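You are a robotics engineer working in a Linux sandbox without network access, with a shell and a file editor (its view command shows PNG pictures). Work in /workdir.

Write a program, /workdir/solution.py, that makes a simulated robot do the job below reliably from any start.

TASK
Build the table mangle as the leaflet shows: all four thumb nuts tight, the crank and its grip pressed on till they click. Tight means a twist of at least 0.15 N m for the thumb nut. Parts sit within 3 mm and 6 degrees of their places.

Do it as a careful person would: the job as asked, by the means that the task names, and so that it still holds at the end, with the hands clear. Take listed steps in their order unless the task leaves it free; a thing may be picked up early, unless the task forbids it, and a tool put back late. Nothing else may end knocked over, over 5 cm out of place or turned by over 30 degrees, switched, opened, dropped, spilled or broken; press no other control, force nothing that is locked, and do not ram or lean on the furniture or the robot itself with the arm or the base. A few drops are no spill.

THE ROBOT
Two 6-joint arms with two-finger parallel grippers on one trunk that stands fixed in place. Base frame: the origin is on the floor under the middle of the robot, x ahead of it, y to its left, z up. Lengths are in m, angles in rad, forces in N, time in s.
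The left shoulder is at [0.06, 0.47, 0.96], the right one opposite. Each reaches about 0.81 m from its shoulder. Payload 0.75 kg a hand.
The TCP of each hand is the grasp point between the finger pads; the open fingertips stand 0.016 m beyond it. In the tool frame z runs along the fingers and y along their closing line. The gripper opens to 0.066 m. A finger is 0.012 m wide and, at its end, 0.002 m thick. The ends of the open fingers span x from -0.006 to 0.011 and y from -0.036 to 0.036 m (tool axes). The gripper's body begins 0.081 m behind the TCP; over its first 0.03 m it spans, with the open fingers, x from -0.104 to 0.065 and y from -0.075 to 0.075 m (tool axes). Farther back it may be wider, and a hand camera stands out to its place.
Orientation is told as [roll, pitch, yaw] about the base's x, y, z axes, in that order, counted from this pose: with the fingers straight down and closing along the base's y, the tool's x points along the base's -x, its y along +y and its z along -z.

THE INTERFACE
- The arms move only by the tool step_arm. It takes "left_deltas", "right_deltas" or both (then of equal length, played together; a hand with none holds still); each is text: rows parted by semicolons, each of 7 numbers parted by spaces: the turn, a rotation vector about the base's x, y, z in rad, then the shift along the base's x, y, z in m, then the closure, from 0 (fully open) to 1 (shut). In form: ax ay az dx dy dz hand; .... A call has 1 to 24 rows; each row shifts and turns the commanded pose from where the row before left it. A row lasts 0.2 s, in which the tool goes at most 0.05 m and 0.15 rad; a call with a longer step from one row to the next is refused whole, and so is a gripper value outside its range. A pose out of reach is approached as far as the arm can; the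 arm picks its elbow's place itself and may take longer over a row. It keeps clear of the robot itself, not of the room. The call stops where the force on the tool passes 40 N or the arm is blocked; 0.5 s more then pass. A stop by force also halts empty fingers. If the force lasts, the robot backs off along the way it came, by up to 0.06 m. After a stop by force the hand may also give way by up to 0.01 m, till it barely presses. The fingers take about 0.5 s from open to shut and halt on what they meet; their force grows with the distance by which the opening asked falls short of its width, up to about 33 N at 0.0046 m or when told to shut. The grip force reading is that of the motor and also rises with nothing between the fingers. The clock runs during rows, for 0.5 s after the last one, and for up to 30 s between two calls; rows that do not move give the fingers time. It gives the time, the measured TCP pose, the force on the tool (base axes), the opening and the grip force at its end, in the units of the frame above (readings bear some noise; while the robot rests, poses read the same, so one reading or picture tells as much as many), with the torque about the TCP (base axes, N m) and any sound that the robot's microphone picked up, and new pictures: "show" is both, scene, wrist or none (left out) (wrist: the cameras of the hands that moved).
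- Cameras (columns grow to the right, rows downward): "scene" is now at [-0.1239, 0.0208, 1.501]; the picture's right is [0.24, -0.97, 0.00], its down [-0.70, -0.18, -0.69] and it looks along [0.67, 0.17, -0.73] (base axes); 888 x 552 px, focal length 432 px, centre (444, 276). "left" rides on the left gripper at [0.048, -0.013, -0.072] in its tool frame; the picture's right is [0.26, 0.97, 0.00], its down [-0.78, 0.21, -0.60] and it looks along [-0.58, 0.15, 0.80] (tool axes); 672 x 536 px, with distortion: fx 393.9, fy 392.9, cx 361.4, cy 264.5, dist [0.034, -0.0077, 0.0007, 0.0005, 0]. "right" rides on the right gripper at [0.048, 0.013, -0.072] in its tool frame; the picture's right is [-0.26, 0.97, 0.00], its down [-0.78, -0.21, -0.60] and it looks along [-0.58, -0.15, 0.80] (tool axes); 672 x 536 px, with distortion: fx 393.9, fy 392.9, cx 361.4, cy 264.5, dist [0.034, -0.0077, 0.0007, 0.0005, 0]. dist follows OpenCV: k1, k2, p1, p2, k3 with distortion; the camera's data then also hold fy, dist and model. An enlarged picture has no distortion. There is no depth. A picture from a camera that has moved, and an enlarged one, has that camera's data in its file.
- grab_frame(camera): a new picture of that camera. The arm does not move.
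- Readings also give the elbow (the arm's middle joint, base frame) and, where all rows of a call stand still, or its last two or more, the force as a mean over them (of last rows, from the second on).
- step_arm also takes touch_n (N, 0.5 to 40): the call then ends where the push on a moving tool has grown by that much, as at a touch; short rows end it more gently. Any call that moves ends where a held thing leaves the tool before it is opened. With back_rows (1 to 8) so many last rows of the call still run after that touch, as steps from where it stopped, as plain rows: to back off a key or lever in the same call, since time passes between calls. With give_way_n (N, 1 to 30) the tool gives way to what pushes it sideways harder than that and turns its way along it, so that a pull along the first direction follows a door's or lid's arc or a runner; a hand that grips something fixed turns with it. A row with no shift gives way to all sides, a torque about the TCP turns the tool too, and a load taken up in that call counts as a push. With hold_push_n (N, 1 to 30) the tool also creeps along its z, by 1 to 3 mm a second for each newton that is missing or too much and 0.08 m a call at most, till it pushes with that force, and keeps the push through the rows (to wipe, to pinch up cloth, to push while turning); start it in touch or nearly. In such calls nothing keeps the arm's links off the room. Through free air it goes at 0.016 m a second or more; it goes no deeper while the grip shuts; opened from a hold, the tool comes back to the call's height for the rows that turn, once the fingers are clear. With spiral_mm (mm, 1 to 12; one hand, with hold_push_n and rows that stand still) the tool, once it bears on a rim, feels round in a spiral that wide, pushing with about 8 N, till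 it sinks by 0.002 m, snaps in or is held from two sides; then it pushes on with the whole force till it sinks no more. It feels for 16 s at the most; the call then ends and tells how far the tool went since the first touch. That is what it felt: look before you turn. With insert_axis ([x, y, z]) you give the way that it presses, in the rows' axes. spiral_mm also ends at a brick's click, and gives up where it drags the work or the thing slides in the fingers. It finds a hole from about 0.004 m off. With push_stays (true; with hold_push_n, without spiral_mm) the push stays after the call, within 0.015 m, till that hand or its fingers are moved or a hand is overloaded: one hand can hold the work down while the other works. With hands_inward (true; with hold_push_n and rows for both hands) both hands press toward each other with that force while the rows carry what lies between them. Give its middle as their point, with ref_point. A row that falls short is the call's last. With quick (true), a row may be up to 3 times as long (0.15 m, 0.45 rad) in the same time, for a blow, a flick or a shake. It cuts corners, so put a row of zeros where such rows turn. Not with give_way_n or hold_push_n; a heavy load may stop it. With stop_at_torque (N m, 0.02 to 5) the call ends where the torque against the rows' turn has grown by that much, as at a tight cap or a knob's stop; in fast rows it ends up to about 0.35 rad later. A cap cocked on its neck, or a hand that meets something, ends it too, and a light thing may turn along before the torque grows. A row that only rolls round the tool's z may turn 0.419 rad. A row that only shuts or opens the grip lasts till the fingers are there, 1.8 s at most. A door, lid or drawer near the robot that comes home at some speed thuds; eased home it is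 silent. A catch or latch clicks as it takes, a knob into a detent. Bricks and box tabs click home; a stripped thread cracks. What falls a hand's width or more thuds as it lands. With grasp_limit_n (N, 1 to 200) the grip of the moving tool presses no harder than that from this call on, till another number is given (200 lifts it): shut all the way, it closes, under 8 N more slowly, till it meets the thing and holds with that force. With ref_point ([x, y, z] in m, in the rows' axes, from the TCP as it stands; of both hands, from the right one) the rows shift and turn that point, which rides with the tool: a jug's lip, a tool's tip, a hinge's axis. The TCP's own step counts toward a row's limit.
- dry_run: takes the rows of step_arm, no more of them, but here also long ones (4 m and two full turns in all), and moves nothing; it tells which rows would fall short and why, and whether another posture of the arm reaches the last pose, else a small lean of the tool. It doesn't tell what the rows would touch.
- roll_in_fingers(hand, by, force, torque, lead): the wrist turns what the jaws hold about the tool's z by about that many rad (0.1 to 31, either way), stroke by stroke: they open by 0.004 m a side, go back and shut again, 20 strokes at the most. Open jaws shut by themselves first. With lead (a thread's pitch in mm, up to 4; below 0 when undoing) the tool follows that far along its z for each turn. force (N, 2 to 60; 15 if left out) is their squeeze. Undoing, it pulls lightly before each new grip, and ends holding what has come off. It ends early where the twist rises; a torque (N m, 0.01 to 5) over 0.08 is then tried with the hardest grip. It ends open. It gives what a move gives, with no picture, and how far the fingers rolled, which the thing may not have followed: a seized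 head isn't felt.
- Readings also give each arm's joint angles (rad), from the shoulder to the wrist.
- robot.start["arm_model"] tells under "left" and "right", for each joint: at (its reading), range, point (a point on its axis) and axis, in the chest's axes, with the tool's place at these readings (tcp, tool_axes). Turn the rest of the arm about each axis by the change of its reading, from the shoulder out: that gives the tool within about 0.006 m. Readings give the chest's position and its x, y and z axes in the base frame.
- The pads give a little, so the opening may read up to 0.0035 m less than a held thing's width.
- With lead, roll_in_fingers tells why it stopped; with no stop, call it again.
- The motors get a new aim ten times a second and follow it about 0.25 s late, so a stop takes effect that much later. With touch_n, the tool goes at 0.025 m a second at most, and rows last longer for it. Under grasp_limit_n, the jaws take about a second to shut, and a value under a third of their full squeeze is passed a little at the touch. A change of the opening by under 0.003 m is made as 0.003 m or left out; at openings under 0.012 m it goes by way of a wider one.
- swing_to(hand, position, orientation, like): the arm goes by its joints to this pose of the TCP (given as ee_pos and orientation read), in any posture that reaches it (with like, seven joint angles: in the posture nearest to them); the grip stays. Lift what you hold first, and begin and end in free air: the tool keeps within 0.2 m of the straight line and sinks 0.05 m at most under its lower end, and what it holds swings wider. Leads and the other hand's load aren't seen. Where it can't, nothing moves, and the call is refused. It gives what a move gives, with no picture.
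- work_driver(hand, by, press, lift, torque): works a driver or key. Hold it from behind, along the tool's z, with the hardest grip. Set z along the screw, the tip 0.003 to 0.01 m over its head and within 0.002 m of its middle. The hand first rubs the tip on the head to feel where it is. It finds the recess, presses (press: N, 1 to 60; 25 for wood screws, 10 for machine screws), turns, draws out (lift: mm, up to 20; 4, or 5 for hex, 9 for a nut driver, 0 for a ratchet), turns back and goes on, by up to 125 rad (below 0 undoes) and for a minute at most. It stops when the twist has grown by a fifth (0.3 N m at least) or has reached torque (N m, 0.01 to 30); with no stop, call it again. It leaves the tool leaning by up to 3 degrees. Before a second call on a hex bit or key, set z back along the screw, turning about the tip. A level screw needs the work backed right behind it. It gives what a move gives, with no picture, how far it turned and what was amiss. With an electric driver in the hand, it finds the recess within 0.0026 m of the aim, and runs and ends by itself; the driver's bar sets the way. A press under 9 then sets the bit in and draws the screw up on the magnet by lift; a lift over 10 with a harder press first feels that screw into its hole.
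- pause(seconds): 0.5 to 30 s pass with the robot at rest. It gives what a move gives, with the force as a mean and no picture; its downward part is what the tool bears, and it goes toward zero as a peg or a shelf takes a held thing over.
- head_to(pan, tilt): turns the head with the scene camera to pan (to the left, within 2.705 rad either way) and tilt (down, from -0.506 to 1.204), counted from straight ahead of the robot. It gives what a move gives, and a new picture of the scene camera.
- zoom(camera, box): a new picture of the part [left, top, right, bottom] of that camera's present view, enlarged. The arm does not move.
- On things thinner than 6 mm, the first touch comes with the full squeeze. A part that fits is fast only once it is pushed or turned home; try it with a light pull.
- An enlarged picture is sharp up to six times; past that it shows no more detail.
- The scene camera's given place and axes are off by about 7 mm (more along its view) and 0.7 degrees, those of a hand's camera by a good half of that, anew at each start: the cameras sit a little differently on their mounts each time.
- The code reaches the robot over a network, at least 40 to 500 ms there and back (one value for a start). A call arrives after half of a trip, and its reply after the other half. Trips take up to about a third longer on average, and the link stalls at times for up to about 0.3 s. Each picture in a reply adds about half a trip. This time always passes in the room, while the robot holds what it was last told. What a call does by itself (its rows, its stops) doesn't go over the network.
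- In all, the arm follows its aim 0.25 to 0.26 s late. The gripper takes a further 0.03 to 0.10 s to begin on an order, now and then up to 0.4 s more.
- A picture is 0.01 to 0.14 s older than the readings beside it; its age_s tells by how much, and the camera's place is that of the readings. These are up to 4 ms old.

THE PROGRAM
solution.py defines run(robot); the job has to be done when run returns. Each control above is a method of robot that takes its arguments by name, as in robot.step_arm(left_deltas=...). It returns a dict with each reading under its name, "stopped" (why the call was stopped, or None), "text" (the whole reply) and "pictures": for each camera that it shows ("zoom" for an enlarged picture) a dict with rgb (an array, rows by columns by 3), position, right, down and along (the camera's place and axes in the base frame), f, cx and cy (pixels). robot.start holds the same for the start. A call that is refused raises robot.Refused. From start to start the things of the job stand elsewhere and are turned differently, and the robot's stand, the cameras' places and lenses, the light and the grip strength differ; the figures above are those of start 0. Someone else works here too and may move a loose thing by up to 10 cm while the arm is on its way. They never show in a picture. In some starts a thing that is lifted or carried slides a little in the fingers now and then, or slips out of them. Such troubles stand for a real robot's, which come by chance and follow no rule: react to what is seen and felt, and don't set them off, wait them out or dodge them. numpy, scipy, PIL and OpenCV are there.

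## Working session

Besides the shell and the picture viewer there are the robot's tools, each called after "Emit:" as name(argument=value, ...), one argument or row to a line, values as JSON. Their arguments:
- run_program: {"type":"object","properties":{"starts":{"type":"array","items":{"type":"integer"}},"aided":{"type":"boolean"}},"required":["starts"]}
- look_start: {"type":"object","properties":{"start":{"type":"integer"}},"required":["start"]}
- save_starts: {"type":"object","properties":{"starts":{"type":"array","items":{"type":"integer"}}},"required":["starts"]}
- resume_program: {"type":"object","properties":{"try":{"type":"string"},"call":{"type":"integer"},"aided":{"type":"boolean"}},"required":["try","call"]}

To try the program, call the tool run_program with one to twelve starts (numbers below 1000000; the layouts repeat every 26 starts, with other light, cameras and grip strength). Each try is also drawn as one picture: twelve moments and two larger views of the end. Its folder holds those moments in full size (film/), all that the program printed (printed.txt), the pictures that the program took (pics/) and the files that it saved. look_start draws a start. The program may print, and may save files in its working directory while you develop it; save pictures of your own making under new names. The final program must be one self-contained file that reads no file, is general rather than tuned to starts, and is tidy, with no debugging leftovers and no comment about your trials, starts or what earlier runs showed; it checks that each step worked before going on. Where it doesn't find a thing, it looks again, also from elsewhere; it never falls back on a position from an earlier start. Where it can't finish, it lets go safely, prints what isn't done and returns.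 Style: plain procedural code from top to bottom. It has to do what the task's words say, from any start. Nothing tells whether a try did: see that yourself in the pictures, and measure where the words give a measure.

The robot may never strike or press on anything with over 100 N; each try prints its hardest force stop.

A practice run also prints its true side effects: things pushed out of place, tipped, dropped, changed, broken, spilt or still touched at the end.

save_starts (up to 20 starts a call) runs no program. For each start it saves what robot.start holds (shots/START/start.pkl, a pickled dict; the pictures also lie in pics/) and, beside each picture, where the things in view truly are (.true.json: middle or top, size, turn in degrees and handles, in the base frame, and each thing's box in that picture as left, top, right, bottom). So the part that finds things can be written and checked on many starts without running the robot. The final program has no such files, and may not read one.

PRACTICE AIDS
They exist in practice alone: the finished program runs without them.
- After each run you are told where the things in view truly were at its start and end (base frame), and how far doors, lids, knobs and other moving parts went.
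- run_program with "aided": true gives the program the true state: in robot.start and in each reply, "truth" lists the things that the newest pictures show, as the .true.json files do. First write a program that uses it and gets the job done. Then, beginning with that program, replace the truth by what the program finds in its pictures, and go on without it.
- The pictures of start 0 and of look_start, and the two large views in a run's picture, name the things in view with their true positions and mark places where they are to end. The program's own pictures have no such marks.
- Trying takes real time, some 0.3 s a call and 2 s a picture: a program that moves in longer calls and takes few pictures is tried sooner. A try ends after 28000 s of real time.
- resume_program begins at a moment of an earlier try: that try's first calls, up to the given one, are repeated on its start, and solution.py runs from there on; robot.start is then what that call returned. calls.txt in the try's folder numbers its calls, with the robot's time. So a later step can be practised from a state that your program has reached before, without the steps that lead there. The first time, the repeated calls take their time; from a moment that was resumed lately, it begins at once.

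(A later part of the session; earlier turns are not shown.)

```bash
cd /workdir && cat src/60_plan.py src/70_survey.py
```

```text
# ---------------------------------------------------------------- planning

HOVER = 45 * MM
NEVER = 1e4
RELAY_COST = 6.0
GRASPS = {}


def grasps_of(name):
    """All grasps of a kind of part: the tool's poses in the part's frame, their widths and costs."""
    if name not in GRASPS:
        rows = []
        for centre, line, width, depth, cost in KINDS[name]["pinches"]:
            for y in (line, -line):
                x = unit(np.cross(y, Z if abs(y[2]) < 0.9 else Y))
                for spin in spins(Y, 36):
                    R = np.column_stack([x, y, np.cross(x, y)]) @ spin
                    if name not in ("drive roller", "top roller") or R[2, 2] < -0.7:
                        rows.append((pose(np.array(centre) * MM + R @ (depth * MM * Z - TIP), R), width * MM, cost))
        GRASPS[name] = [np.array(column) for column in zip(*rows)]
    return GRASPS[name]


def posture_cost(hand, T, floor):
    """How awkward the poses T are for an arm; NEVER where it can't reach or dips under the floor."""
    q, left = joints_for(hand, T)
    margin = np.minimum(q - JOINT_RANGE[:, 0], JOINT_RANGE[:, 1] - q)
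    corners = np.vstack([SHAPES["palm"]["corners"][:, :3], SHAPES["wrist"]["corners"]])
    lowest = T[..., 2, 3] + (T[..., 2, :3] @ corners.T).min(-1)
    tight = (ramp(margin, np.array([0, 0, 0, 0.8, 0.45, 0.5]) + 1e-6, 0) ** 2).sum(-1)
    cost = 2 * tight + 4 * ramp(left, 0.045, 0.008) ** 2 + 0.6 * np.arccos(np.clip(-T[..., 2, 2], -1, 1)) ** 2
    return np.where((left > 0.008) & (margin.min(-1) > 0.04) & (lowest > floor + 3 * MM), cost, NEVER)


def room_at(hand, T, width, obstacles, limit=5 * MM):
    """How much room the hand has at a pose. Its body, being less surely placed, counts as nearer."""
    q = reachable(hand, T)
    if q is None:
        return -1.0
    for k, body in enumerate(bodies(hand, q, width, T)[:5]):
        scale = 1 if k < 2 else 2.5
        limit = gap_to(body, obstacles, limit * scale) / scale
        if limit <= 0:
            break
    return limit


def backed(T, distance):
    return T @ pose(-distance * Z)


def room_cost(room):
    return NEVER if room < 1.0 * MM else 2.5 * ramp(room, 3.2 * MM, 1.0 * MM) ** 2


def opening_for(hand, T, width, obstacles):
    """How wide to open at a grasp, and the room that leaves on the way in or out."""
    best = (-1.0, width)
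    for extra in (14 * MM, 10 * MM, 6.5 * MM):
        room = 5 * MM
        for distance in (0, 10 * MM, 22 * MM, HOVER):
            room = room_at(hand, backed(T, distance), min(width + extra, OPENING), obstacles, room) if room > best[0] else room
        best = max(best, (room, min(width + extra, OPENING)))
        if room > 3.2 * MM:
            break
    return best[1], best[0]


def stop_cost(hand, part, grasp, width, way, travel, obstacles):
    """What it costs to take or leave a part at its pose, moving it along way for so long a travel."""
    T = part["pose"] @ grasp
    if room_at(hand, T, width + 2.4 * MM, [part], MM) < 0.3 * MM:
        return NEVER
    room = opening_for(hand, T, width, obstacles + [part])[1]
    for distance in np.linspace(0, travel, 2 + int(travel / (25 * MM)))[1:]:
        room = room_at(hand, pose(way * distance) @ T, width, obstacles, room) if room >= MM else room
    return room_cost(room)


def free_spots(cell, part, obstacles):
    """A few places on the board with room for a part, where the arms reach well."""
    radius, spots = part["shape"]["radius"], []
    points = np.vstack([carry(t["pose"], t["shape"]["wire"]) for t in obstacles if t["name"] in KINDS or t["name"] in ("holders", "base")])
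    grid = np.array([(x, y, 0) for x in np.arange(-0.225, 0.07, 0.01) for y in np.arange(-0.365, 0.37, 0.01)])
    room = cKDTree(points[:, :2]).query(grid[:, :2])[0] - radius
    for thing in obstacles:
        if thing["name"] in ("base", "drip pan"):
            local = carry(inverse(thing["pose"]), grid)[:, :2]
            room[np.all((local > thing["shape"]["low"][:2]) & (local < thing["shape"]["high"][:2]), axis=1)] = -1
    reaches = np.array([np.linalg.norm((grid - hand["shoulder"])[:, :2], axis=1) for hand in cell["hands"].values()])
    inside = np.array([edge_distance(point) for point in grid]) > radius + 6 * MM
    for reach, count in ((reaches.max(0), 3), (reaches[0], 1), (reaches[1], 1)):
        cost = np.where(inside & (room > 6 * MM), 10 * np.maximum(reach, 0.5) + 1.5 * ramp(room, 0.035, 0) ** 2, NEVER)
        for _ in range(count):
            for spot_ in spots:
                cost[np.linalg.norm(grid - spot_, axis=1) < 0.035] = NEVER
            if cost.min() < NEVER:
                spots.append(grid[cost.argmin()])
    return spots


def resting_poses(cell, part, obstacles):
    poses = []
    for place in free_spots(cell, part, obstacles):
        for R in lying_turns(part["name"], 12):
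            T = centred(part["name"], R, place)
            poses.append(pose(-Z * carry(T, part["shape"]["corners"])[:, 2].min()) @ T)
    return poses


def cheapest_chain(cost, own, first, rests):
    """The cheapest series of (stop, arm, grasp) from the first stop, by way of rests, to a goal."""
    goals = 1 + rests
    levels = [cost[goals:].min(0)]
    leaving = []
    for _ in range(2 if rests else 0):
        leaving.append((cost[1:goals] + own + levels[-1]).reshape(rests, -1))
        levels.append(np.minimum(levels[0], (cost[1:goals] + RELAY_COST + leaving[-1].min(1)[:, None, None]).min(0)))
    total = first + levels[-1]
    (arm, grasp), stop, chain = np.unravel_index(total.argmin(), total.shape), 0, []
    for level in range(len(levels) - 1, -1, -1):
        chain.append((stop, arm, grasp))
        if levels[level][arm, grasp] >= levels[0][arm, grasp]:
            return total.min(), chain + [(goals + cost[goals:, arm, grasp].argmin(), arm, grasp)]
        rest = (cost[1:goals, arm, grasp] + leaving[level - 1].min(1)).argmin()
        chain.append((1 + rest, arm, grasp))
        stop, (arm, grasp) = 1 + rest, np.unravel_index(leaving[level - 1][rest].argmin(), total.shape)


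def plan(cell, part, goals):
    """How to get a part to one of the goals, putting it down on the way for a new grasp where needed.

    Gives the hand, the grasp and its width for the first stretch, and the goal or the resting pose at
    which that stretch ends. None if there is no way.
    """
    hands, obstacles = list(cell["hands"].values()), without(cell["things"], part) + screens_of(cell)[:3]
    grasps, widths, own = grasps_of(part["name"])
    holder = next((k for k, hand in enumerate(hands) if hand["held"] is part), None)
    if holder is not None:
        grasps, widths, own = np.r_[grasps, [inverse(hands[holder]["grasp"])]], np.r_[widths, hands[holder]["pinch"]], np.r_[own, NEVER]
    known, best = {}, (NEVER, None)
    for with_rests in (False, True):
        rests = resting_poses(cell, part, obstacles) if with_rests else []
        stops = [{"pose": T, "way": Z, "travel": HOVER, "cost": 0.0} for T in [part["pose"]] + rests] + goals
        cost = np.array([[np.maximum(*(posture_cost(hand, pose(stop["way"] * distance) @ stop["pose"] @ grasps, -10 * MM if k == 0 else 0)
                                       for distance in (0, stop["travel"]))) + stop["cost"] for hand in hands] for k, stop in enumerate(stops)], np.float32)
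        if holder is not None:
            cost[0] = NEVER
            cost[0, holder, -1] = -NEVER
        for grasp, arm in part.get("failed", []):
            cost[0, arm] += 2 * (np.abs(grasps - grasp).max((1, 2)) < 0.3) * (holder is None)
        checked = np.zeros(cost.shape, bool)
        checked[0] = holder is not None
        for _ in range(4000):
            total, chain = cheapest_chain(cost + np.float32(0.15) * ~checked, own, cost[0] + own, len(rests))
            unchecked = [entry for entry in chain if not checked[entry]]
            if total > min(NEVER / 2, best[0]) or not unchecked:
                break
            for k, arm, g in unchecked:
                key = (k == 0, arm, round(widths[g], 4), np.round(stops[k]["pose"] @ grasps[g], 4).tobytes())
                if key not in known:
                    known[key] = stop_cost(hands[arm], dict(part, pose=stops[k]["pose"]), grasps[g], widths[g], stops[k]["way"], stops[k]["travel"], obstacles)
                cost[k, arm, g] += known[key]
                checked[k, arm, g] = True
        if total < min(NEVER / 2, best[0]) and not unchecked:
            k, arm, g = chain[1]
            best = (total, {"hand": hands[arm], "grasp": grasps[g], "width": widths[g], "stop": stops[k], "cost": total, "stretches": len(chain) // 2})
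        if best[0] < RELAY_COST + 2:
            break
    return best[1]


def arm_room(cell, hand, q, obstacles, limit):
    parts = bodies(hand, q)
    held = [dict(hand["held"], pose=parts[2]["pose"] @ hand["grasp"])] if hand["held"] else []
    for body in held + parts[:5]:
        limit = gap_to(body, obstacles, limit)
    return limit


def joint_line(hand, a, b):
    """Points on the straight line between two postures, one for each row."""
    poses = [links(hand, a + (b - a) * share)[2] for share in np.linspace(0, 1, 9)]
    count = 1 + int(8 * max(max(norm(Q[:3, 3] - P[:3, 3]) / 0.03, norm(turn_vector(Q[:3, :3] @ P[:3, :3].T)) / 0.115) for P, Q in zip(poses, poses[1:])))
    return [a + (b - a) * k / count for k in range(1, count + 1)]


def travel(cell, hand, goal):
    """Takes the arm through free air to a posture, raising it from the shoulder as far as is needed."""
    obstacles = without(cell["things"], hand["held"]) + screens_of(cell, hand)
    ends = [(links(hand, q)[2][:3, 3], arm_room(cell, hand, q, obstacles, 0.025)) for q in (hand["q"], goal)]
    tucks = [np.array([0, -a, b, 0, 0, 0]) for a, b in ((0, 0), (0.08, 0), (0.18, 0), (0.32, 0.05), (0.5, 0.2), (0.75, 0.4))]
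    best = (-np.inf, None)
    for up, down in sorted(((a, b) for a in tucks for b in tucks), key=lambda pair: -1.3 * pair[0][1] - pair[1][1] + abs(pair[0][1] - pair[1][1])):
        corners, path, spare = [hand["q"], hand["q"] + up, goal + down, goal], [], 0.0
        for a, b in zip(corners, corners[1:]):
            path += joint_line(hand, a, b) + [b] * (b is not goal) if norm(b - a) > 1e-9 else []
        for q in path[:-1]:
            point = links(hand, q)[2][:3, 3]
            needed = min([0.022] + [room - 3 * MM + 0.15 * norm(point - end) for end, room in ends])
            spare = min(spare, arm_room(cell, hand, q, obstacles, 0.025) - needed)
            if spare <= best[0]:
                break
        if spare > best[0]:
            best = (spare, path)
        if spare >= 0:
            break
    if hand["held"]:
        R = block_diag(*[tool(hand)[:3, :3]] * 2)
        hand["held"]["cov"] = hand["held"]["cov"] + R @ spread((0.7, 0.15, 0.7), (0.7, 1.5, 0.5)) @ R.T
    return not follow(cell, hand, best[1] or [goal])["stopped"]


# ---------------------------------------------------------------- getting to know the bench

PARKED = {"left": np.array([-1.0, -0.45, 2.0, 0, 1.5, 0]), "right": np.array([-0.15, -0.45, 2.0, 0, 1.5, 0])}
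BENCH_HEIGHT = 0.75


def park(cell, hand):
    if np.abs(hand["q"] - PARKED[hand["side"]]).max() > 0.15:
        travel(cell, hand, PARKED[hand["side"]])


def other_hand(cell, hand):
    return cell["hands"]["left" if hand["side"] == "right" else "right"]


def corners_of(x, y, z):
    return np.array([(a, b, c) for a in x for b in y for c in z]) * MM


def find_bench(cell):
    """Finds the board in the head's picture and makes the middle of the base the origin."""
    view = view_of(take_readings(cell, cell["robot"].grab_frame(camera="scene"))["pictures"]["scene"])
    bench = [thing_at(name, np.eye(4)) for name in ("board", "holders", "base")]
    aim, fits = on_level(view, view["centre"], BENCH_HEIGHT), []
    for x in (-0.2, -0.1, 0, 0.1, 0.2):
        for y in (-0.12, 0, 0.12):
            guess = dict(view, pose=pose(-aim - [x, y, 0]) @ view["told"], rides=True)
            fits.append(search(guess, bench, rig={"pivot": guess["pose"][:3, 3], "cov": spread((45, 45, 15), 0.7)}, count=2))
    fit = max(fits, key=lambda fit: fit["score"] * min(1.0, fit["counts"].sum() / 300))
    if fit["score"] < 0.35:
        return False
    found = fit["views"][0]["pose"]
    cell["origin"] = view["told"][:3, 3] - found[:3, 3]
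    cell["scene"] = {"pose": found, "f": view["f"], "centre": view["centre"], "size": view["valid"].shape[::-1], "fix": found @ inverse(view["told"])}
    cell["things"] = bench
    for hand in cell["hands"].values():
        hand["shoulder"] = hand["shoulder"] - cell["origin"]
        hand["read"] = pose(-cell["origin"]) @ hand["read"]
    return True


def board_views(cell):
    """Three enlarged pictures of the board, with both arms out of the way."""
    for hand in cell["hands"].values():
        park(cell, hand)
    views = [dict(scene_view(cell, corners_of((-245, 125), y, (0, 30))), rides=True) for y in ((120, 395), (-140, 200), (-395, -120))]
    fit = match(views, fixed(cell["things"]), screens_of(cell), {"pivot": views[0]["pose"][:3, 3], "cov": spread(5, 0.4)}, (10, 6, 4))
    cell["scene"].update(pose=fit["lift"] @ cell["scene"]["pose"], fix=fit["lift"] @ cell["scene"]["fix"])
    return [dict(view, rides=False) for view in fit["views"]]


def survey(cell):
    """Looks over the board from the head, forgets the loose parts that are gone and finds those that are missing."""
    views = board_views(cell)
    for thing in [thing for thing in cell["things"] if thing["name"] in KINDS and not thing.get("mounted") and not thing.get("rides")]:
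        fit = match(views, [thing], without(cell["things"], thing) + screens_of(cell), None, (4,), gap=3.0)
        if fit["counts"][0] > 40 and fit["score"] < 0.25:
            cell["things"] = without(cell["things"], thing)
    for _ in range(2):
        find_parts(views, cell["things"], screens_of(cell))


def viewpoint(cell, hand, point, distance, spin=0.0):
    """A posture from which the hand's camera looks at a point, or None."""
    obstacles, camera, options = cell["things"] + screens_of(cell, hand), hand["mount"], []
    outward = unit((point - hand["shoulder"]) * [1, 1, 0])
    for lean in np.arange(-20, 61, 10) * DEG:
        for roll in spin + np.arange(-30, 31, 15) * DEG:
            R = turn(np.cross(outward, Z) * lean) @ turn_between(X, outward) @ FINGERS_DOWN @ turn(roll * Z)
            T = pose(point - R @ (camera[:3, 3] + distance * camera[:3, 2]), R)
            options.append((float(posture_cost(hand, T, 0)) + abs(roll - spin) + 2 * angle_between(R @ camera[:3, 2], -Z) ** 2, T))
    for cost, T in sorted(options, key=lambda option: option[0]):
        if cost < NEVER and room_at(hand, T, hand["width"], obstacles, 0.03) >= 0.03:
            return reachable(hand, T)
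    return None


def scout(cell, hand, point, distance=0.33, spin=0.0):
    """Looks at a place with a hand's camera and takes note of missing parts there."""
    q = viewpoint(cell, hand, point, distance, spin)
    if q is not None:
        park(cell, other_hand(cell, hand))
        travel(cell, hand, q)
        hand["calibrated"] = hand.get("calibrated") or calibrate_mount(cell, hand)
        view = look(cell, hand)
        if view and missing(cell["things"]):
            find_parts([view], cell["things"], screens_of(cell, hand) + bodies(hand, T=tool(hand))[:2])


def search_bench(cell, name):
    """Looks for a part from the head, then with the hands all over the bench."""
    survey(cell)
    for x, y in ((60, 300), (60, -300), (-150, 290), (-150, -290), (0, 0), (-170, 0), (190, 300), (190, -300)):
        point = np.array([x, y, 0]) * MM
        for spin in (0, 1.2, -1.2):
            if not loose_parts(cell, name):
                scout(cell, min(cell["hands"].values(), key=lambda hand: norm(point - hand["shoulder"])), point, 0.3, spin)


def loose_parts(cell, name):
    return [thing for thing in cell["things"] if thing["name"] == name and not thing.get("mounted")]


def set_up(robot):
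    """Finds the bench and the parts, and lets both hands learn where they truly are."""
    cell = {"robot": robot, "origin": np.zeros(3), "chest": np.array(robot.start["chest position"]), "things": [], "mounted": {},
            "hands": {side: new_hand(side, robot.start) for side in ("left", "right")}}
    for side, hand in cell["hands"].items():
        raised = hand["q"] - [0, 0.2, 0, 0, 0, 0]
        follow(cell, hand, joint_line(hand, hand["q"], raised) + joint_line(hand, raised, PARKED[side]))
    pan, tilt = robot.start["head pan, tilt"]
    for turn_by, nod in ((0, 0), (0.15, 0.1), (-0.15, 0.1), (0, -0.15)):
        if turn_by or nod:
            robot.head_to(pan=pan + turn_by, tilt=min(tilt + nod, 1.2))
        if find_bench(cell):
            survey(cell)
            for side, y in (("right", -0.25), ("left", 0.27)):
                for x, spin in ((-0.12, 0), (0.02, 1.2), (0.02, -1.2)):
                    scout(cell, cell["hands"][side], np.array([x, y, 0]), spin=spin)
            return cell
    return None
```

```bash
cd /workdir && cat src/80_handle.py src/85_mount.py src/99_run.py src/devtail.py
```

```text
# ---------------------------------------------------------------- taking and leaving parts

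def obstacles_for(cell, hand):
    return without(cell["things"], hand["held"]) + screens_of(cell)[:3]


def forget(cell, part):
    cell["things"] = without(cell["things"], part)


def confirm(cell, hand, part):
    """Looks at a loose part from close by. False if it doesn't lie as it was thought to."""
    before = part["pose"]
    part["cov"] = LEANING if part["leaning"] else RESTING
    view = look(cell, hand, [part])
    if view is None:
        return False
    others = without(cell["things"], part) + screens_of(cell, hand)
    fingers = bodies(hand, T=tool(hand))[:2]
    if part["shape"]["radius"] < 0.05:
        mask = colour_masks(view, others + fingers)[KINDS[part["name"]]["colour"]].astype(np.float32)
        free = (view["valid"] > silhouette(view, fingers)).astype(np.float32)
        now = fitted(view, part, others + fingers, mask, free)
        rival = identify(view, part["name"], project(view, middle_of(part))[0], others + fingers, mask, free, now["rating"] < 0.45)
        if rival and rival["rating"] > max(0.3, now["rating"] + 0.04) and gap_to(rival, [t for t in others if t["name"] in KINDS], MM) > -3 * MM:
            part.update(pose=rival["pose"], leaning=rival["leaning"], score=1.0, cov=LEANING if rival["leaning"] else RESTING)
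        elif now["rating"] < 0.2:
            part["score"] = 0.0
    if part["score"] < 0.3:
        forget(cell, part)
        find_parts([view], cell["things"], screens_of(cell, hand) + fingers)
        return False
    return norm(middle_of(part) - carry(before, part["shape"]["middle"])) < 8 * MM and norm(turn_vector(part["pose"][:3, :3] @ before[:3, :3].T)) < 12 * DEG


def pinched(hand, part, grasp):
    """The part's pose in the tool's frame once the fingers have centred and squared it."""
    T = inverse(tool(hand)) @ part["pose"]
    middle, line, axis = carry(T @ grasp, TIP), T[:3, :3] @ grasp[:3, 1], T[:3, :3] @ KINDS[part["name"]].get("axis", grasp[:3, 1])
    squared = turn_between(axis, unit(axis * [1, 0, 1])) if abs(axis[1]) < 0.5 else turn_between(line, Y)
    return nudge(np.r_[0, -middle[1], 0, turn_vector(squared)], middle) @ T


def holds(hand):
    return hand["width"] > max(0.6 * hand["pinch"] - 2 * MM, 0.4 * MM) or hand["pinch"] < 4 * MM


def let_go(cell, hand, width):
    part = hand["held"]
    relax(cell, hand)
    if part:
        hand["held"], part["rides"] = None, False
    set_fingers(cell, hand, width)


def withdraw(cell, hand, distance=HOVER):
    glide(cell, hand, backed(tool(hand), 12 * MM), 5 * MM)
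    glide(cell, hand, backed(tool(hand), distance - 12 * MM), 12 * MM)


def pick(cell, part, route):
    """Takes a part as the route says and lifts it. False if that didn't work."""
    hand, grasp, width = route["hand"], route["grasp"], route["width"]
    park(cell, other_hand(cell, hand))
    set_fingers(cell, hand, OPENING)
    for _ in range(2):
        q = reachable(hand, backed(part["pose"] @ grasp, HOVER))
        if q is None or not travel(cell, hand, q):
            return False
        if norm(rig_of(hand)["cov"].diagonal()[:3]) < (9 * MM) ** 2:
            break
        look(cell, hand)
    if not confirm(cell, hand, part):
        return False
    opening, room = opening_for(hand, part["pose"] @ grasp, width, obstacles_for(cell, hand))
    if room < 0.5 * MM:
        return False
    set_fingers(cell, hand, opening)
    for distance in (16 * MM, 0):
        glide(cell, hand, backed(part["pose"] @ grasp, distance), 6 * MM)
        for _ in range(3):
            if not look(cell, hand, [part]) or part["score"] < 0.25 and part["count"] > 30:
                withdraw(cell, hand, HOVER - distance)
                return False
            goal, loose = backed(part["pose"] @ grasp, distance), tool(hand)[:3, 2] if distance else tool(hand)[:3, 1] * 0.5
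            miss = norm(misfit(hand, goal, TIP, 0.02, loose)[1])
            if miss > 1.0 * MM:
                settle(cell, hand, goal, 0.8 * MM, TIP, 0.02, loose)
            if miss < 3 * MM:
                break
    hand.update(pinch=width, grasp=pinched(hand, part, grasp))
    set_fingers(cell, hand, 0.0)
    if not holds(hand) or hand["width"] > width + 3 * MM:
        part.setdefault("failed", []).append((grasp, list(cell["hands"]).index(hand["side"])))
        let_go(cell, hand, opening)
        withdraw(cell, hand)
        return False
    R = block_diag(*[tool(hand)[:3, :3]] * 2)
    hand["held"] = part
    part.update(rides=True, failed=[], leaning=False, cov=R @ spread((1.2, 0.5, 1.2), (2.5, 3, 1.5)) @ R.T)
    carry_along(hand)
    glide(cell, hand, pose(HOVER * Z) @ tool(hand), 6 * MM)
    return still_held(cell, hand)


def still_held(cell, hand, focus=(), second_view=False):
    """Looks at what the hand holds. If it has slipped out, the hand opens and the part counts as missing."""
    part = hand["held"]
    if holds(hand):
        look(cell, hand, focus, second_view)
        if holds(hand) and (hand["pinch"] > 4 * MM or part.get("score", 1) > 0.25):
            return True
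    hand["held"] = None
    forget(cell, part)
    set_fingers(cell, hand, min(OPENING, hand["pinch"] + 10 * MM))
    return False


def put_down(cell, hand, rest):
    """Leaves the held part at a resting pose."""
    part = hand["held"]

    def target(height):
        return pose(height * Z) @ rest @ inverse(hand["grasp"])

    q = reachable(hand, target(HOVER))
    if q is None or not travel(cell, hand, q) or not still_held(cell, hand):
        return
    glide(cell, hand, target(8 * MM))
    if not still_held(cell, hand):
        return
    settle(cell, hand, target(5 * MM), 1.5 * MM)
    glide(cell, hand, target(-1.5 * MM), 3 * MM, contact=True)
    opening = opening_for(hand, tool(hand), hand["pinch"], obstacles_for(cell, hand))[0]
    let_go(cell, hand, opening)
    part.update(pose=pose((middle_of(part) - carry(rest, part["shape"]["middle"])) * [1, 1, 0]) @ rest, cov=RESTING)
    withdraw(cell, hand)


# ---------------------------------------------------------------- the leaflet's steps

# The part, the side (and the stud) it goes to, how far it slides in (mm), and what guides it.
STEPS = (
    [("drip pan", 0, 20, [])]
    + [("frame", side, 20, []) for side in BOTH]
    + [("lower bearing", side, 107, [("frame", side)]) for side in BOTH]
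    + [(name, 0, depth, [("frame", -1), ("frame", 1)]) for name, depth in (("drive roller", 89), ("top roller", 49))]
    + [("upper bearing", side, 42, [("frame", side)]) for side in BOTH]
    + [("buffer", side, 19, [("frame", side), ("upper bearing", side)]) for side in BOTH]
    + [("top bar", 0, 15, [("frame", -1), ("frame", 1)])]
    + [("thumb nut", (side, stud), 7.2, [("frame", side), ("top bar", 0)]) for side, stud in ((1, -1), (-1, -1), (-1, 1), (1, 1))]
    + [("crank", 0, 20, [("drive roller", 0)]), ("grip", 0, 24.3, [("crank", 0)])])
HEIGHTS = {"lower bearing": 36, "drive roller": 59.9, "top roller": 99.9, "upper bearing": 101.1, "buffer": 123.9, "top bar": 143}
PLAY = spread((0.5, 0.5, 0.2), 0.4)


def seat_of(cell, step):
    """Where a step's part belongs, going by the parts that guide it, and the way out of that seat."""
    name, place, _, guides = step
    poses = [cell["mounted"][guide]["pose"] for guide in guides]
    if name in ("drip pan", "frame"):
        return spot(0, 95 * place, 16.2), Z
    if name == "thumb nut":
        return poses[0] @ spot(24 * place[1], 0, 150.8), poses[0][:3, 2]
    if name == "crank":
        axis = poses[0][:3, 1]
        return pose(carry(poses[0], -113 * MM * Y), turn_between(Y, axis)), -axis
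    if name == "grip":
        return poses[0] @ spot(0, -21.7, -51.7), -poses[0][:3, 1]
    if place:
        return poses[0] @ spot(0, 0, HEIGHTS[name]), poses[0][:3, 2]
    right, left = (carry(T, 145 * MM * Z) for T in poses)
    return pose((right + left) / 2 * [1, 1, 0] + (16.2 + HEIGHTS[name]) * MM * Z, turn_between(Y, unit((left - right) * [1, 1, 0]))), Z


def goals_of(cell, step):
    """The poses in which a step's part may be let go."""
    name, _, depth, _ = step
    seat, way = seat_of(cell, step)
    turns = KINDS[name]["same"] + ([turn(np.pi * Z) @ R for R in KINDS[name]["same"]] if name == "top roller" else [])
    return [{"pose": pose(way * short * MM) @ seat @ pose(R=R), "way": way, "travel": (depth - short + 25) * MM, "cost": 0.04 * short,
             "short": short * MM, "turn": pose(R=R)} for R in turns for short in ((36, 44, 54, 0) if name == "lower bearing" else (0,))]


def height_over(cell, step, part):
    seat, way = seat_of(cell, step)
    return (part["pose"][:3, 3] - seat[:3, 3]) @ way


def aim_for(cell, hand, step, goal, height):
    """The tool's pose that puts the held part so high over its seat."""
    seat, way = seat_of(cell, step)
    return pose(way * height) @ seat @ goal["turn"] @ inverse(hand["grasp"])


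def line_up(cell, hand, step, goal):
    """Brings the held part to just outside its seat's mouth, in line with it."""
    part, depth, guides = hand["held"], step[2] * MM, [cell["mounted"][guide] for guide in step[3]]
    lever = np.clip(part["shape"]["radius"], 0.03, 0.1)
    for height, tolerance in ((depth + 12 * MM, 4 * MM), (depth + 3 * MM, 0.6 * MM)):
        glide(cell, hand, aim_for(cell, hand, step, goal, height), 6 * MM)
        for attempt in range(7):
            if not still_held(cell, hand, guides):
                return False
            target, mouth, way = aim_for(cell, hand, step, goal, height), hand["grasp"][:3, 3], seat_of(cell, step)[1]
            if norm(misfit(hand, target, mouth, lever, way)[1]) < tolerance + attempt * 0.12 * MM + 0.004 * lever:
                break
            settle(cell, hand, target, 0.8 * tolerance + 0.003 * lever, mouth, lever, way)
    return True


def slide_in(cell, hand, step, goal):
    """Slides the held part from its seat's mouth to where it is to be let go. False if it catches."""
    part, depth, guides = hand["held"], step[2] * MM, [cell["mounted"][guide] for guide in step[3]]
    stages = [depth - 6 * MM] + ([goal["short"] + 26 * MM] if depth - goal["short"] > 45 * MM else []) + [goal["short"] - 1.5 * MM]
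    for height in stages:
        for push in (0, 3 * MM, 6 * MM):
            glide(cell, hand, aim_for(cell, hand, step, goal, height - push), 2.5 * MM if height > depth - 7 * MM else 5 * MM, contact=True)
            relax(cell, hand)
            if not still_held(cell, hand, guides):
                return False
            if height_over(cell, step, part) < height + 2.7 * MM:
                break
        else:
            return False
    return True


def seated(cell, step, part):
    seat, name = seat_of(cell, step)[0], step[0]
    turns = [np.eye(3)] + [turn(np.pi * Z)] * (name == "top roller")
    return norm(middle_of(part) - carry(seat, part["shape"]["middle"])) < 2.8 * MM + 2 * MM * (name == "drip pan") \
        and min(turn_apart(name, part["pose"][:3, :3], seat[:3, :3] @ R) for R in turns) < 5 * DEG


def fit_part(cell, hand, step, goal):
    """Puts the held part into its seat, lets go and checks how it sits."""
    part, guides = hand["held"], [cell["mounted"][guide] for guide in step[3]]
    for guide in guides:
        guide["cov"] = PLAY
    q = reachable(hand, aim_for(cell, hand, step, goal, (step[2] + 25) * MM))
    if q is None or not travel(cell, hand, q) or not still_held(cell, hand, guides):
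        return False
    for _ in range(3):
        if not line_up(cell, hand, step, goal):
            return False
        if slide_in(cell, hand, step, goal):
            break
        if not hand["held"]:
            return False
        glide(cell, hand, pose(seat_of(cell, step)[1] * ((step[2] + 12) * MM - height_over(cell, step, part))) @ tool(hand), 5 * MM)
        if not still_held(cell, hand, guides):
            return False
    else:
        return False
    let_go(cell, hand, opening_for(hand, tool(hand), hand["pinch"], obstacles_for(cell, hand))[0])
    seat, way = seat_of(cell, step)
    play_ = (part["pose"] @ inverse(goal["turn"]) @ inverse(seat))
    part.update(pose=play_ @ seat if step[0] == "drip pan" else seat, cov=spread(0.8, 0.8) + np.pad(np.outer(way, way), (0, 3)) * (2 * MM) ** 2)
    withdraw(cell, hand)
    look(cell, hand, [part])
    if seated(cell, step, part):
        part.update(mounted=True, cov=PLAY)
        cell["mounted"][step[:2]] = part
    return seated(cell, step, part)


def do_step(cell, step):
    """Fetches a step's part and mounts it, trying again where something goes amiss."""
    name = step[0]
    for _ in range(14):
        holder = next((hand for hand in cell["hands"].values() if hand["held"]), None)
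        if not loose_parts(cell, name):
            search_bench(cell, name)
        parts = [holder["held"]] if holder else sorted(loose_parts(cell, name), key=lambda part: part["leaning"])
        routes = [(route, part) for part in parts for route in [plan(cell, part, goals_of(cell, step))] if route]
        if not routes:
            return False
        route, part = min(routes, key=lambda option: option[0]["cost"] + option[1]["leaning"])
        if not holder:
            pick(cell, part, route)
        elif "turn" not in route["stop"]:
            put_down(cell, holder, route["stop"]["pose"])
        elif fit_part(cell, holder, step, route["stop"]):
            return True
    return False


def run(robot):
    cell = set_up(robot)
    if cell is None:
        print("Not done: the bench wasn't found, so nothing is mounted.")
        return
    for index, step in enumerate(STEPS):
        if not do_step(cell, step):
            print("Not done:", ", ".join(later[0] for later in STEPS[index:]))
            break
    for hand in cell["hands"].values():
        park(cell, hand)


# ================= DEV ONLY =================
import pickle, time, traceback, copy
from PIL import Image, ImageDraw
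np.set_printoptions(precision=1, suppress=True, linewidth=220)
DEV = {"calls": 0, "time": 0, "depth": 0, "moves": [], "n": 0, "last": None, "t0": time.time()}
def dlog(*a):
    with open("log.txt", "a") as f: print("%4d %4.0f %s" % (DEV["calls"], DEV["time"], " " * DEV["depth"]), *a, file=f)
class Counted:
    def __init__(s, robot): s.r, s.start, s.Refused = robot, robot.start, robot.Refused
    def __getattr__(s, name):
        def call(**kw):
            r = getattr(s.r, name)(**kw); DEV["calls"] += 1; DEV["time"] = r.get("time", DEV["time"]); DEV["last"] = r
            if r.get("stopped"): dlog("STOPPED", name, r["stopped"])
            extra = [l for l in r.get("text", "").split("\n") if l and not l.startswith(("time", "left", "right", "chest", "head pan", "stopped"))]
            if extra and name not in ("grab_frame", "zoom"): dlog("TEXT", name, " | ".join(extra)[:400])
            return r
        return call
def strip(cell):
    shapes = {id(v): k for k, v in SHAPES.items()}
    class P(pickle.Pickler):
        def persistent_id(s, o): return shapes.get(id(o)) if isinstance(o, dict) else "robot" if isinstance(o, Counted) else None
    return P
def dsave(cell, tag, **more):
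    with open("ck_%04d_%s.pkl" % (DEV["calls"], tag), "wb") as f: strip(cell)(f).dump(dict(more, cell=cell, calls=DEV["calls"]))
def dload(path, robot=None):
    class U(pickle.Unpickler):
        def persistent_load(s, k): return robot if k == "robot" else SHAPES[k]
    return U(open(path, "rb")).load()
def mm(v): return np.round(np.asarray(v) * 1000, 1)
def pstr(T): return "%s %s" % (mm(T[:3, 3]), np.round(turn_vector(T[:3, :3]) / DEG, 1))
def wrap(name, before=None, after=None):
    inner = globals()[name]
    def outer(*a, **k):
        c = before(*a, **k) if before else None
        DEV["depth"] += 1; t = time.process_time()
        try: r = inner(*a, **k)
        finally: DEV["depth"] -= 1
        if after: after(r, c, time.process_time() - t, *a, **k)
        return r
    globals()[name] = outer
def draw(view, things, others, name):
    im = Image.fromarray(view["rgb"]); d = ImageDraw.Draw(im); pts, _, _, own = visible_edges(view, things, others, 5.0)
    for (u, v), o in zip(project(view, pts)[0], own): d.point([(u + .5, v + .5), (u + 1.5, v + .5)], fill=(255, 0, 255) if things[o].get("rides") else (0, 255, 255))
    im.save(name, quality=88)
def _look(r, c, t, cell, hand, focus=(), second_view=False):
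    if r is None: return dlog("look", hand["side"], "LOST")
    s = step_of(tool(hand) @ inverse(c[0]), c[0][:3, 3]); held = hand["held"]; txt = ""
    if held:
        g = step_of(hand["grasp"] @ inverse(c[1]), carry(c[1], held["shape"]["middle"])); txt = "| held %.2f/%d %s %s" % (held["score"], held["count"], mm(g[:3]), g[3:] / DEG)
    for f, p in zip(focus, c[2]):
        g = step_of(f["pose"] @ inverse(p), middle_of(f)); txt += " | %s %.2f/%d %s %s" % (f["name"][:9], f["score"], f["count"], mm(g[:3]), g[3:] / DEG)
    dlog("look", hand["side"][0], "%.1fs" % t, mm(s[:3]), s[3:] / DEG, txt)
    os.makedirs("ov", exist_ok=True); draw(r, cell["things"] + bodies(hand, T=tool(hand))[:2], screens_of(cell, hand), "ov/%04d.jpg" % DEV["calls"])
wrap("look", lambda cell, hand, focus=(), second_view=False: (tool(hand), hand.get("grasp"), [f["pose"] for f in focus]), _look)
def _follow(r, c, t, cell, hand, path, contact=False, **k):
    DEV["moves"].append(dict(c, side=hand["side"], path=np.array(path), end=hand["q"].copy(), contact=contact, call=DEV["calls"], read=hand["read"], held=hand["held"] and hand["held"]["name"]))
    A, B = links(hand, path[-1])[2], links(hand, hand["q"])[2]
    if len(path) > 1 or contact: dlog("move", hand["side"][0], len(path), "by", mm(A[:3, 3] - links(hand, c["q"])[2][:3, 3]), "miss", mm(B[:3, 3] - A[:3, 3]), "F", r[hand["side"] + "_contact_force"], "C" * contact)
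wrap("follow", lambda cell, hand, *a, **k: dict(q=hand["q"].copy(), aim=hand["aim"].copy(), way=hand["way"].copy(), fr=friction_of(hand, hand["q"])), _follow)
wrap("settle", lambda cell, hand, goal, tol, point=TIP, lever=0.03, loose=Z: (DEV["calls"], misfit(hand, goal, point, lever, loose)[1]), lambda r, c, t, *a, **k: dlog("settle", mm(c[1]), "->", mm(r), "in", DEV["calls"] - c[0]))
wrap("plan", None, lambda r, c, t, cell, part, goals: dlog("plan", part["name"], pstr(part["pose"]), "%.1fs" % t, r and "%s cost %.1f n%d w%.0f z@pick %s z@stop %s %s" % (
    r["hand"]["side"], r["cost"], r["stretches"], r["width"] * 1000, np.round((part["pose"] @ r["grasp"])[:3, 2] * 10), np.round((r["stop"]["pose"] @ r["grasp"])[:3, 2] * 10), "goal" if "turn" in r["stop"] else mm(r["stop"]["pose"][:3, 3]))))
def _found(r, c, t, views, things, screens):
    for x in things[c:]: dlog("found", x["name"], pstr(x["pose"]), "r%.2f" % x["rating"], "lean" * x["leaning"])
    dlog("find %.1fs missing" % t, missing(things))
wrap("find_parts", lambda v, things, s: len(things), _found)
wrap("set_fingers", None, lambda r, c, t, cell, hand, w, **k: dlog("fingers", mm(w), "->", mm(hand["width"]), r[hand["side"] + "_gripper_force"]))
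wrap("calibrate_mount", lambda cell, hand: hand["mount"], lambda r, c, t, cell, hand: dlog("mount", r, pstr(inverse(c) @ hand["mount"])))
for _n in DEV_TRACE:
    wrap(_n, (lambda n: lambda *a, **k: dlog(n.upper()))(_n), (lambda n: lambda r, c, t, *a, **k: dlog(n, "=", r if not isinstance(r, dict) else "dict") if r is not None else None)(_n))
wrap("seated", None, lambda r, c, t, cell, step, part: dlog("seated", r, pstr(part["pose"]), "seat", pstr(seat_of(cell, step)[0])))
def run(robot):
    robot = Counted(robot); first = 0; cell = None
    try:
        if DEV_RESUME:
            ck = dload(DEV_RESUME, robot); cell, first, DEV["calls"] = ck["cell"], ck["index"], ck["calls"]
        else:
            cell = set_up(robot)
        dlog("origin", mm(cell["origin"]))
        if DEV_SCRIPT: return exec(open("/workdir/" + DEV_SCRIPT).read(), dict(globals(), cell=cell, robot=robot))
        for index in range(first, min(DEV_LAST, len(STEPS))):
            dsave(cell, "s%02d" % index, index=index); DEV["index"] = index; dlog("=== STEP", index, STEPS[index][:2], "real %.0f cpu %.0f" % (time.time() - DEV["t0"], time.process_time()))
            if not do_step(cell, STEPS[index]):
                print("Not done from", index, STEPS[index][:2]); break
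        else:
            dsave(cell, "s%02d" % (index + 1), index=index + 1)
            if index + 1 == len(STEPS) and "finish" in globals(): finish(cell)
        if not any(hand["held"] for hand in cell["hands"].values()):
            for hand in cell["hands"].values(): park(cell, hand)
    except Exception as e:
        dlog(traceback.format_exc()); print("CRASH", repr(e)[:200])
    finally:
        dlog("END real %.0f cpu %.0f" % (time.time() - DEV["t0"], time.process_time())); pickle.dump(DEV["moves"], open("moves.pkl", "wb"))
        if cell: dsave(cell, "end", index=DEV.get("index", 0))
```

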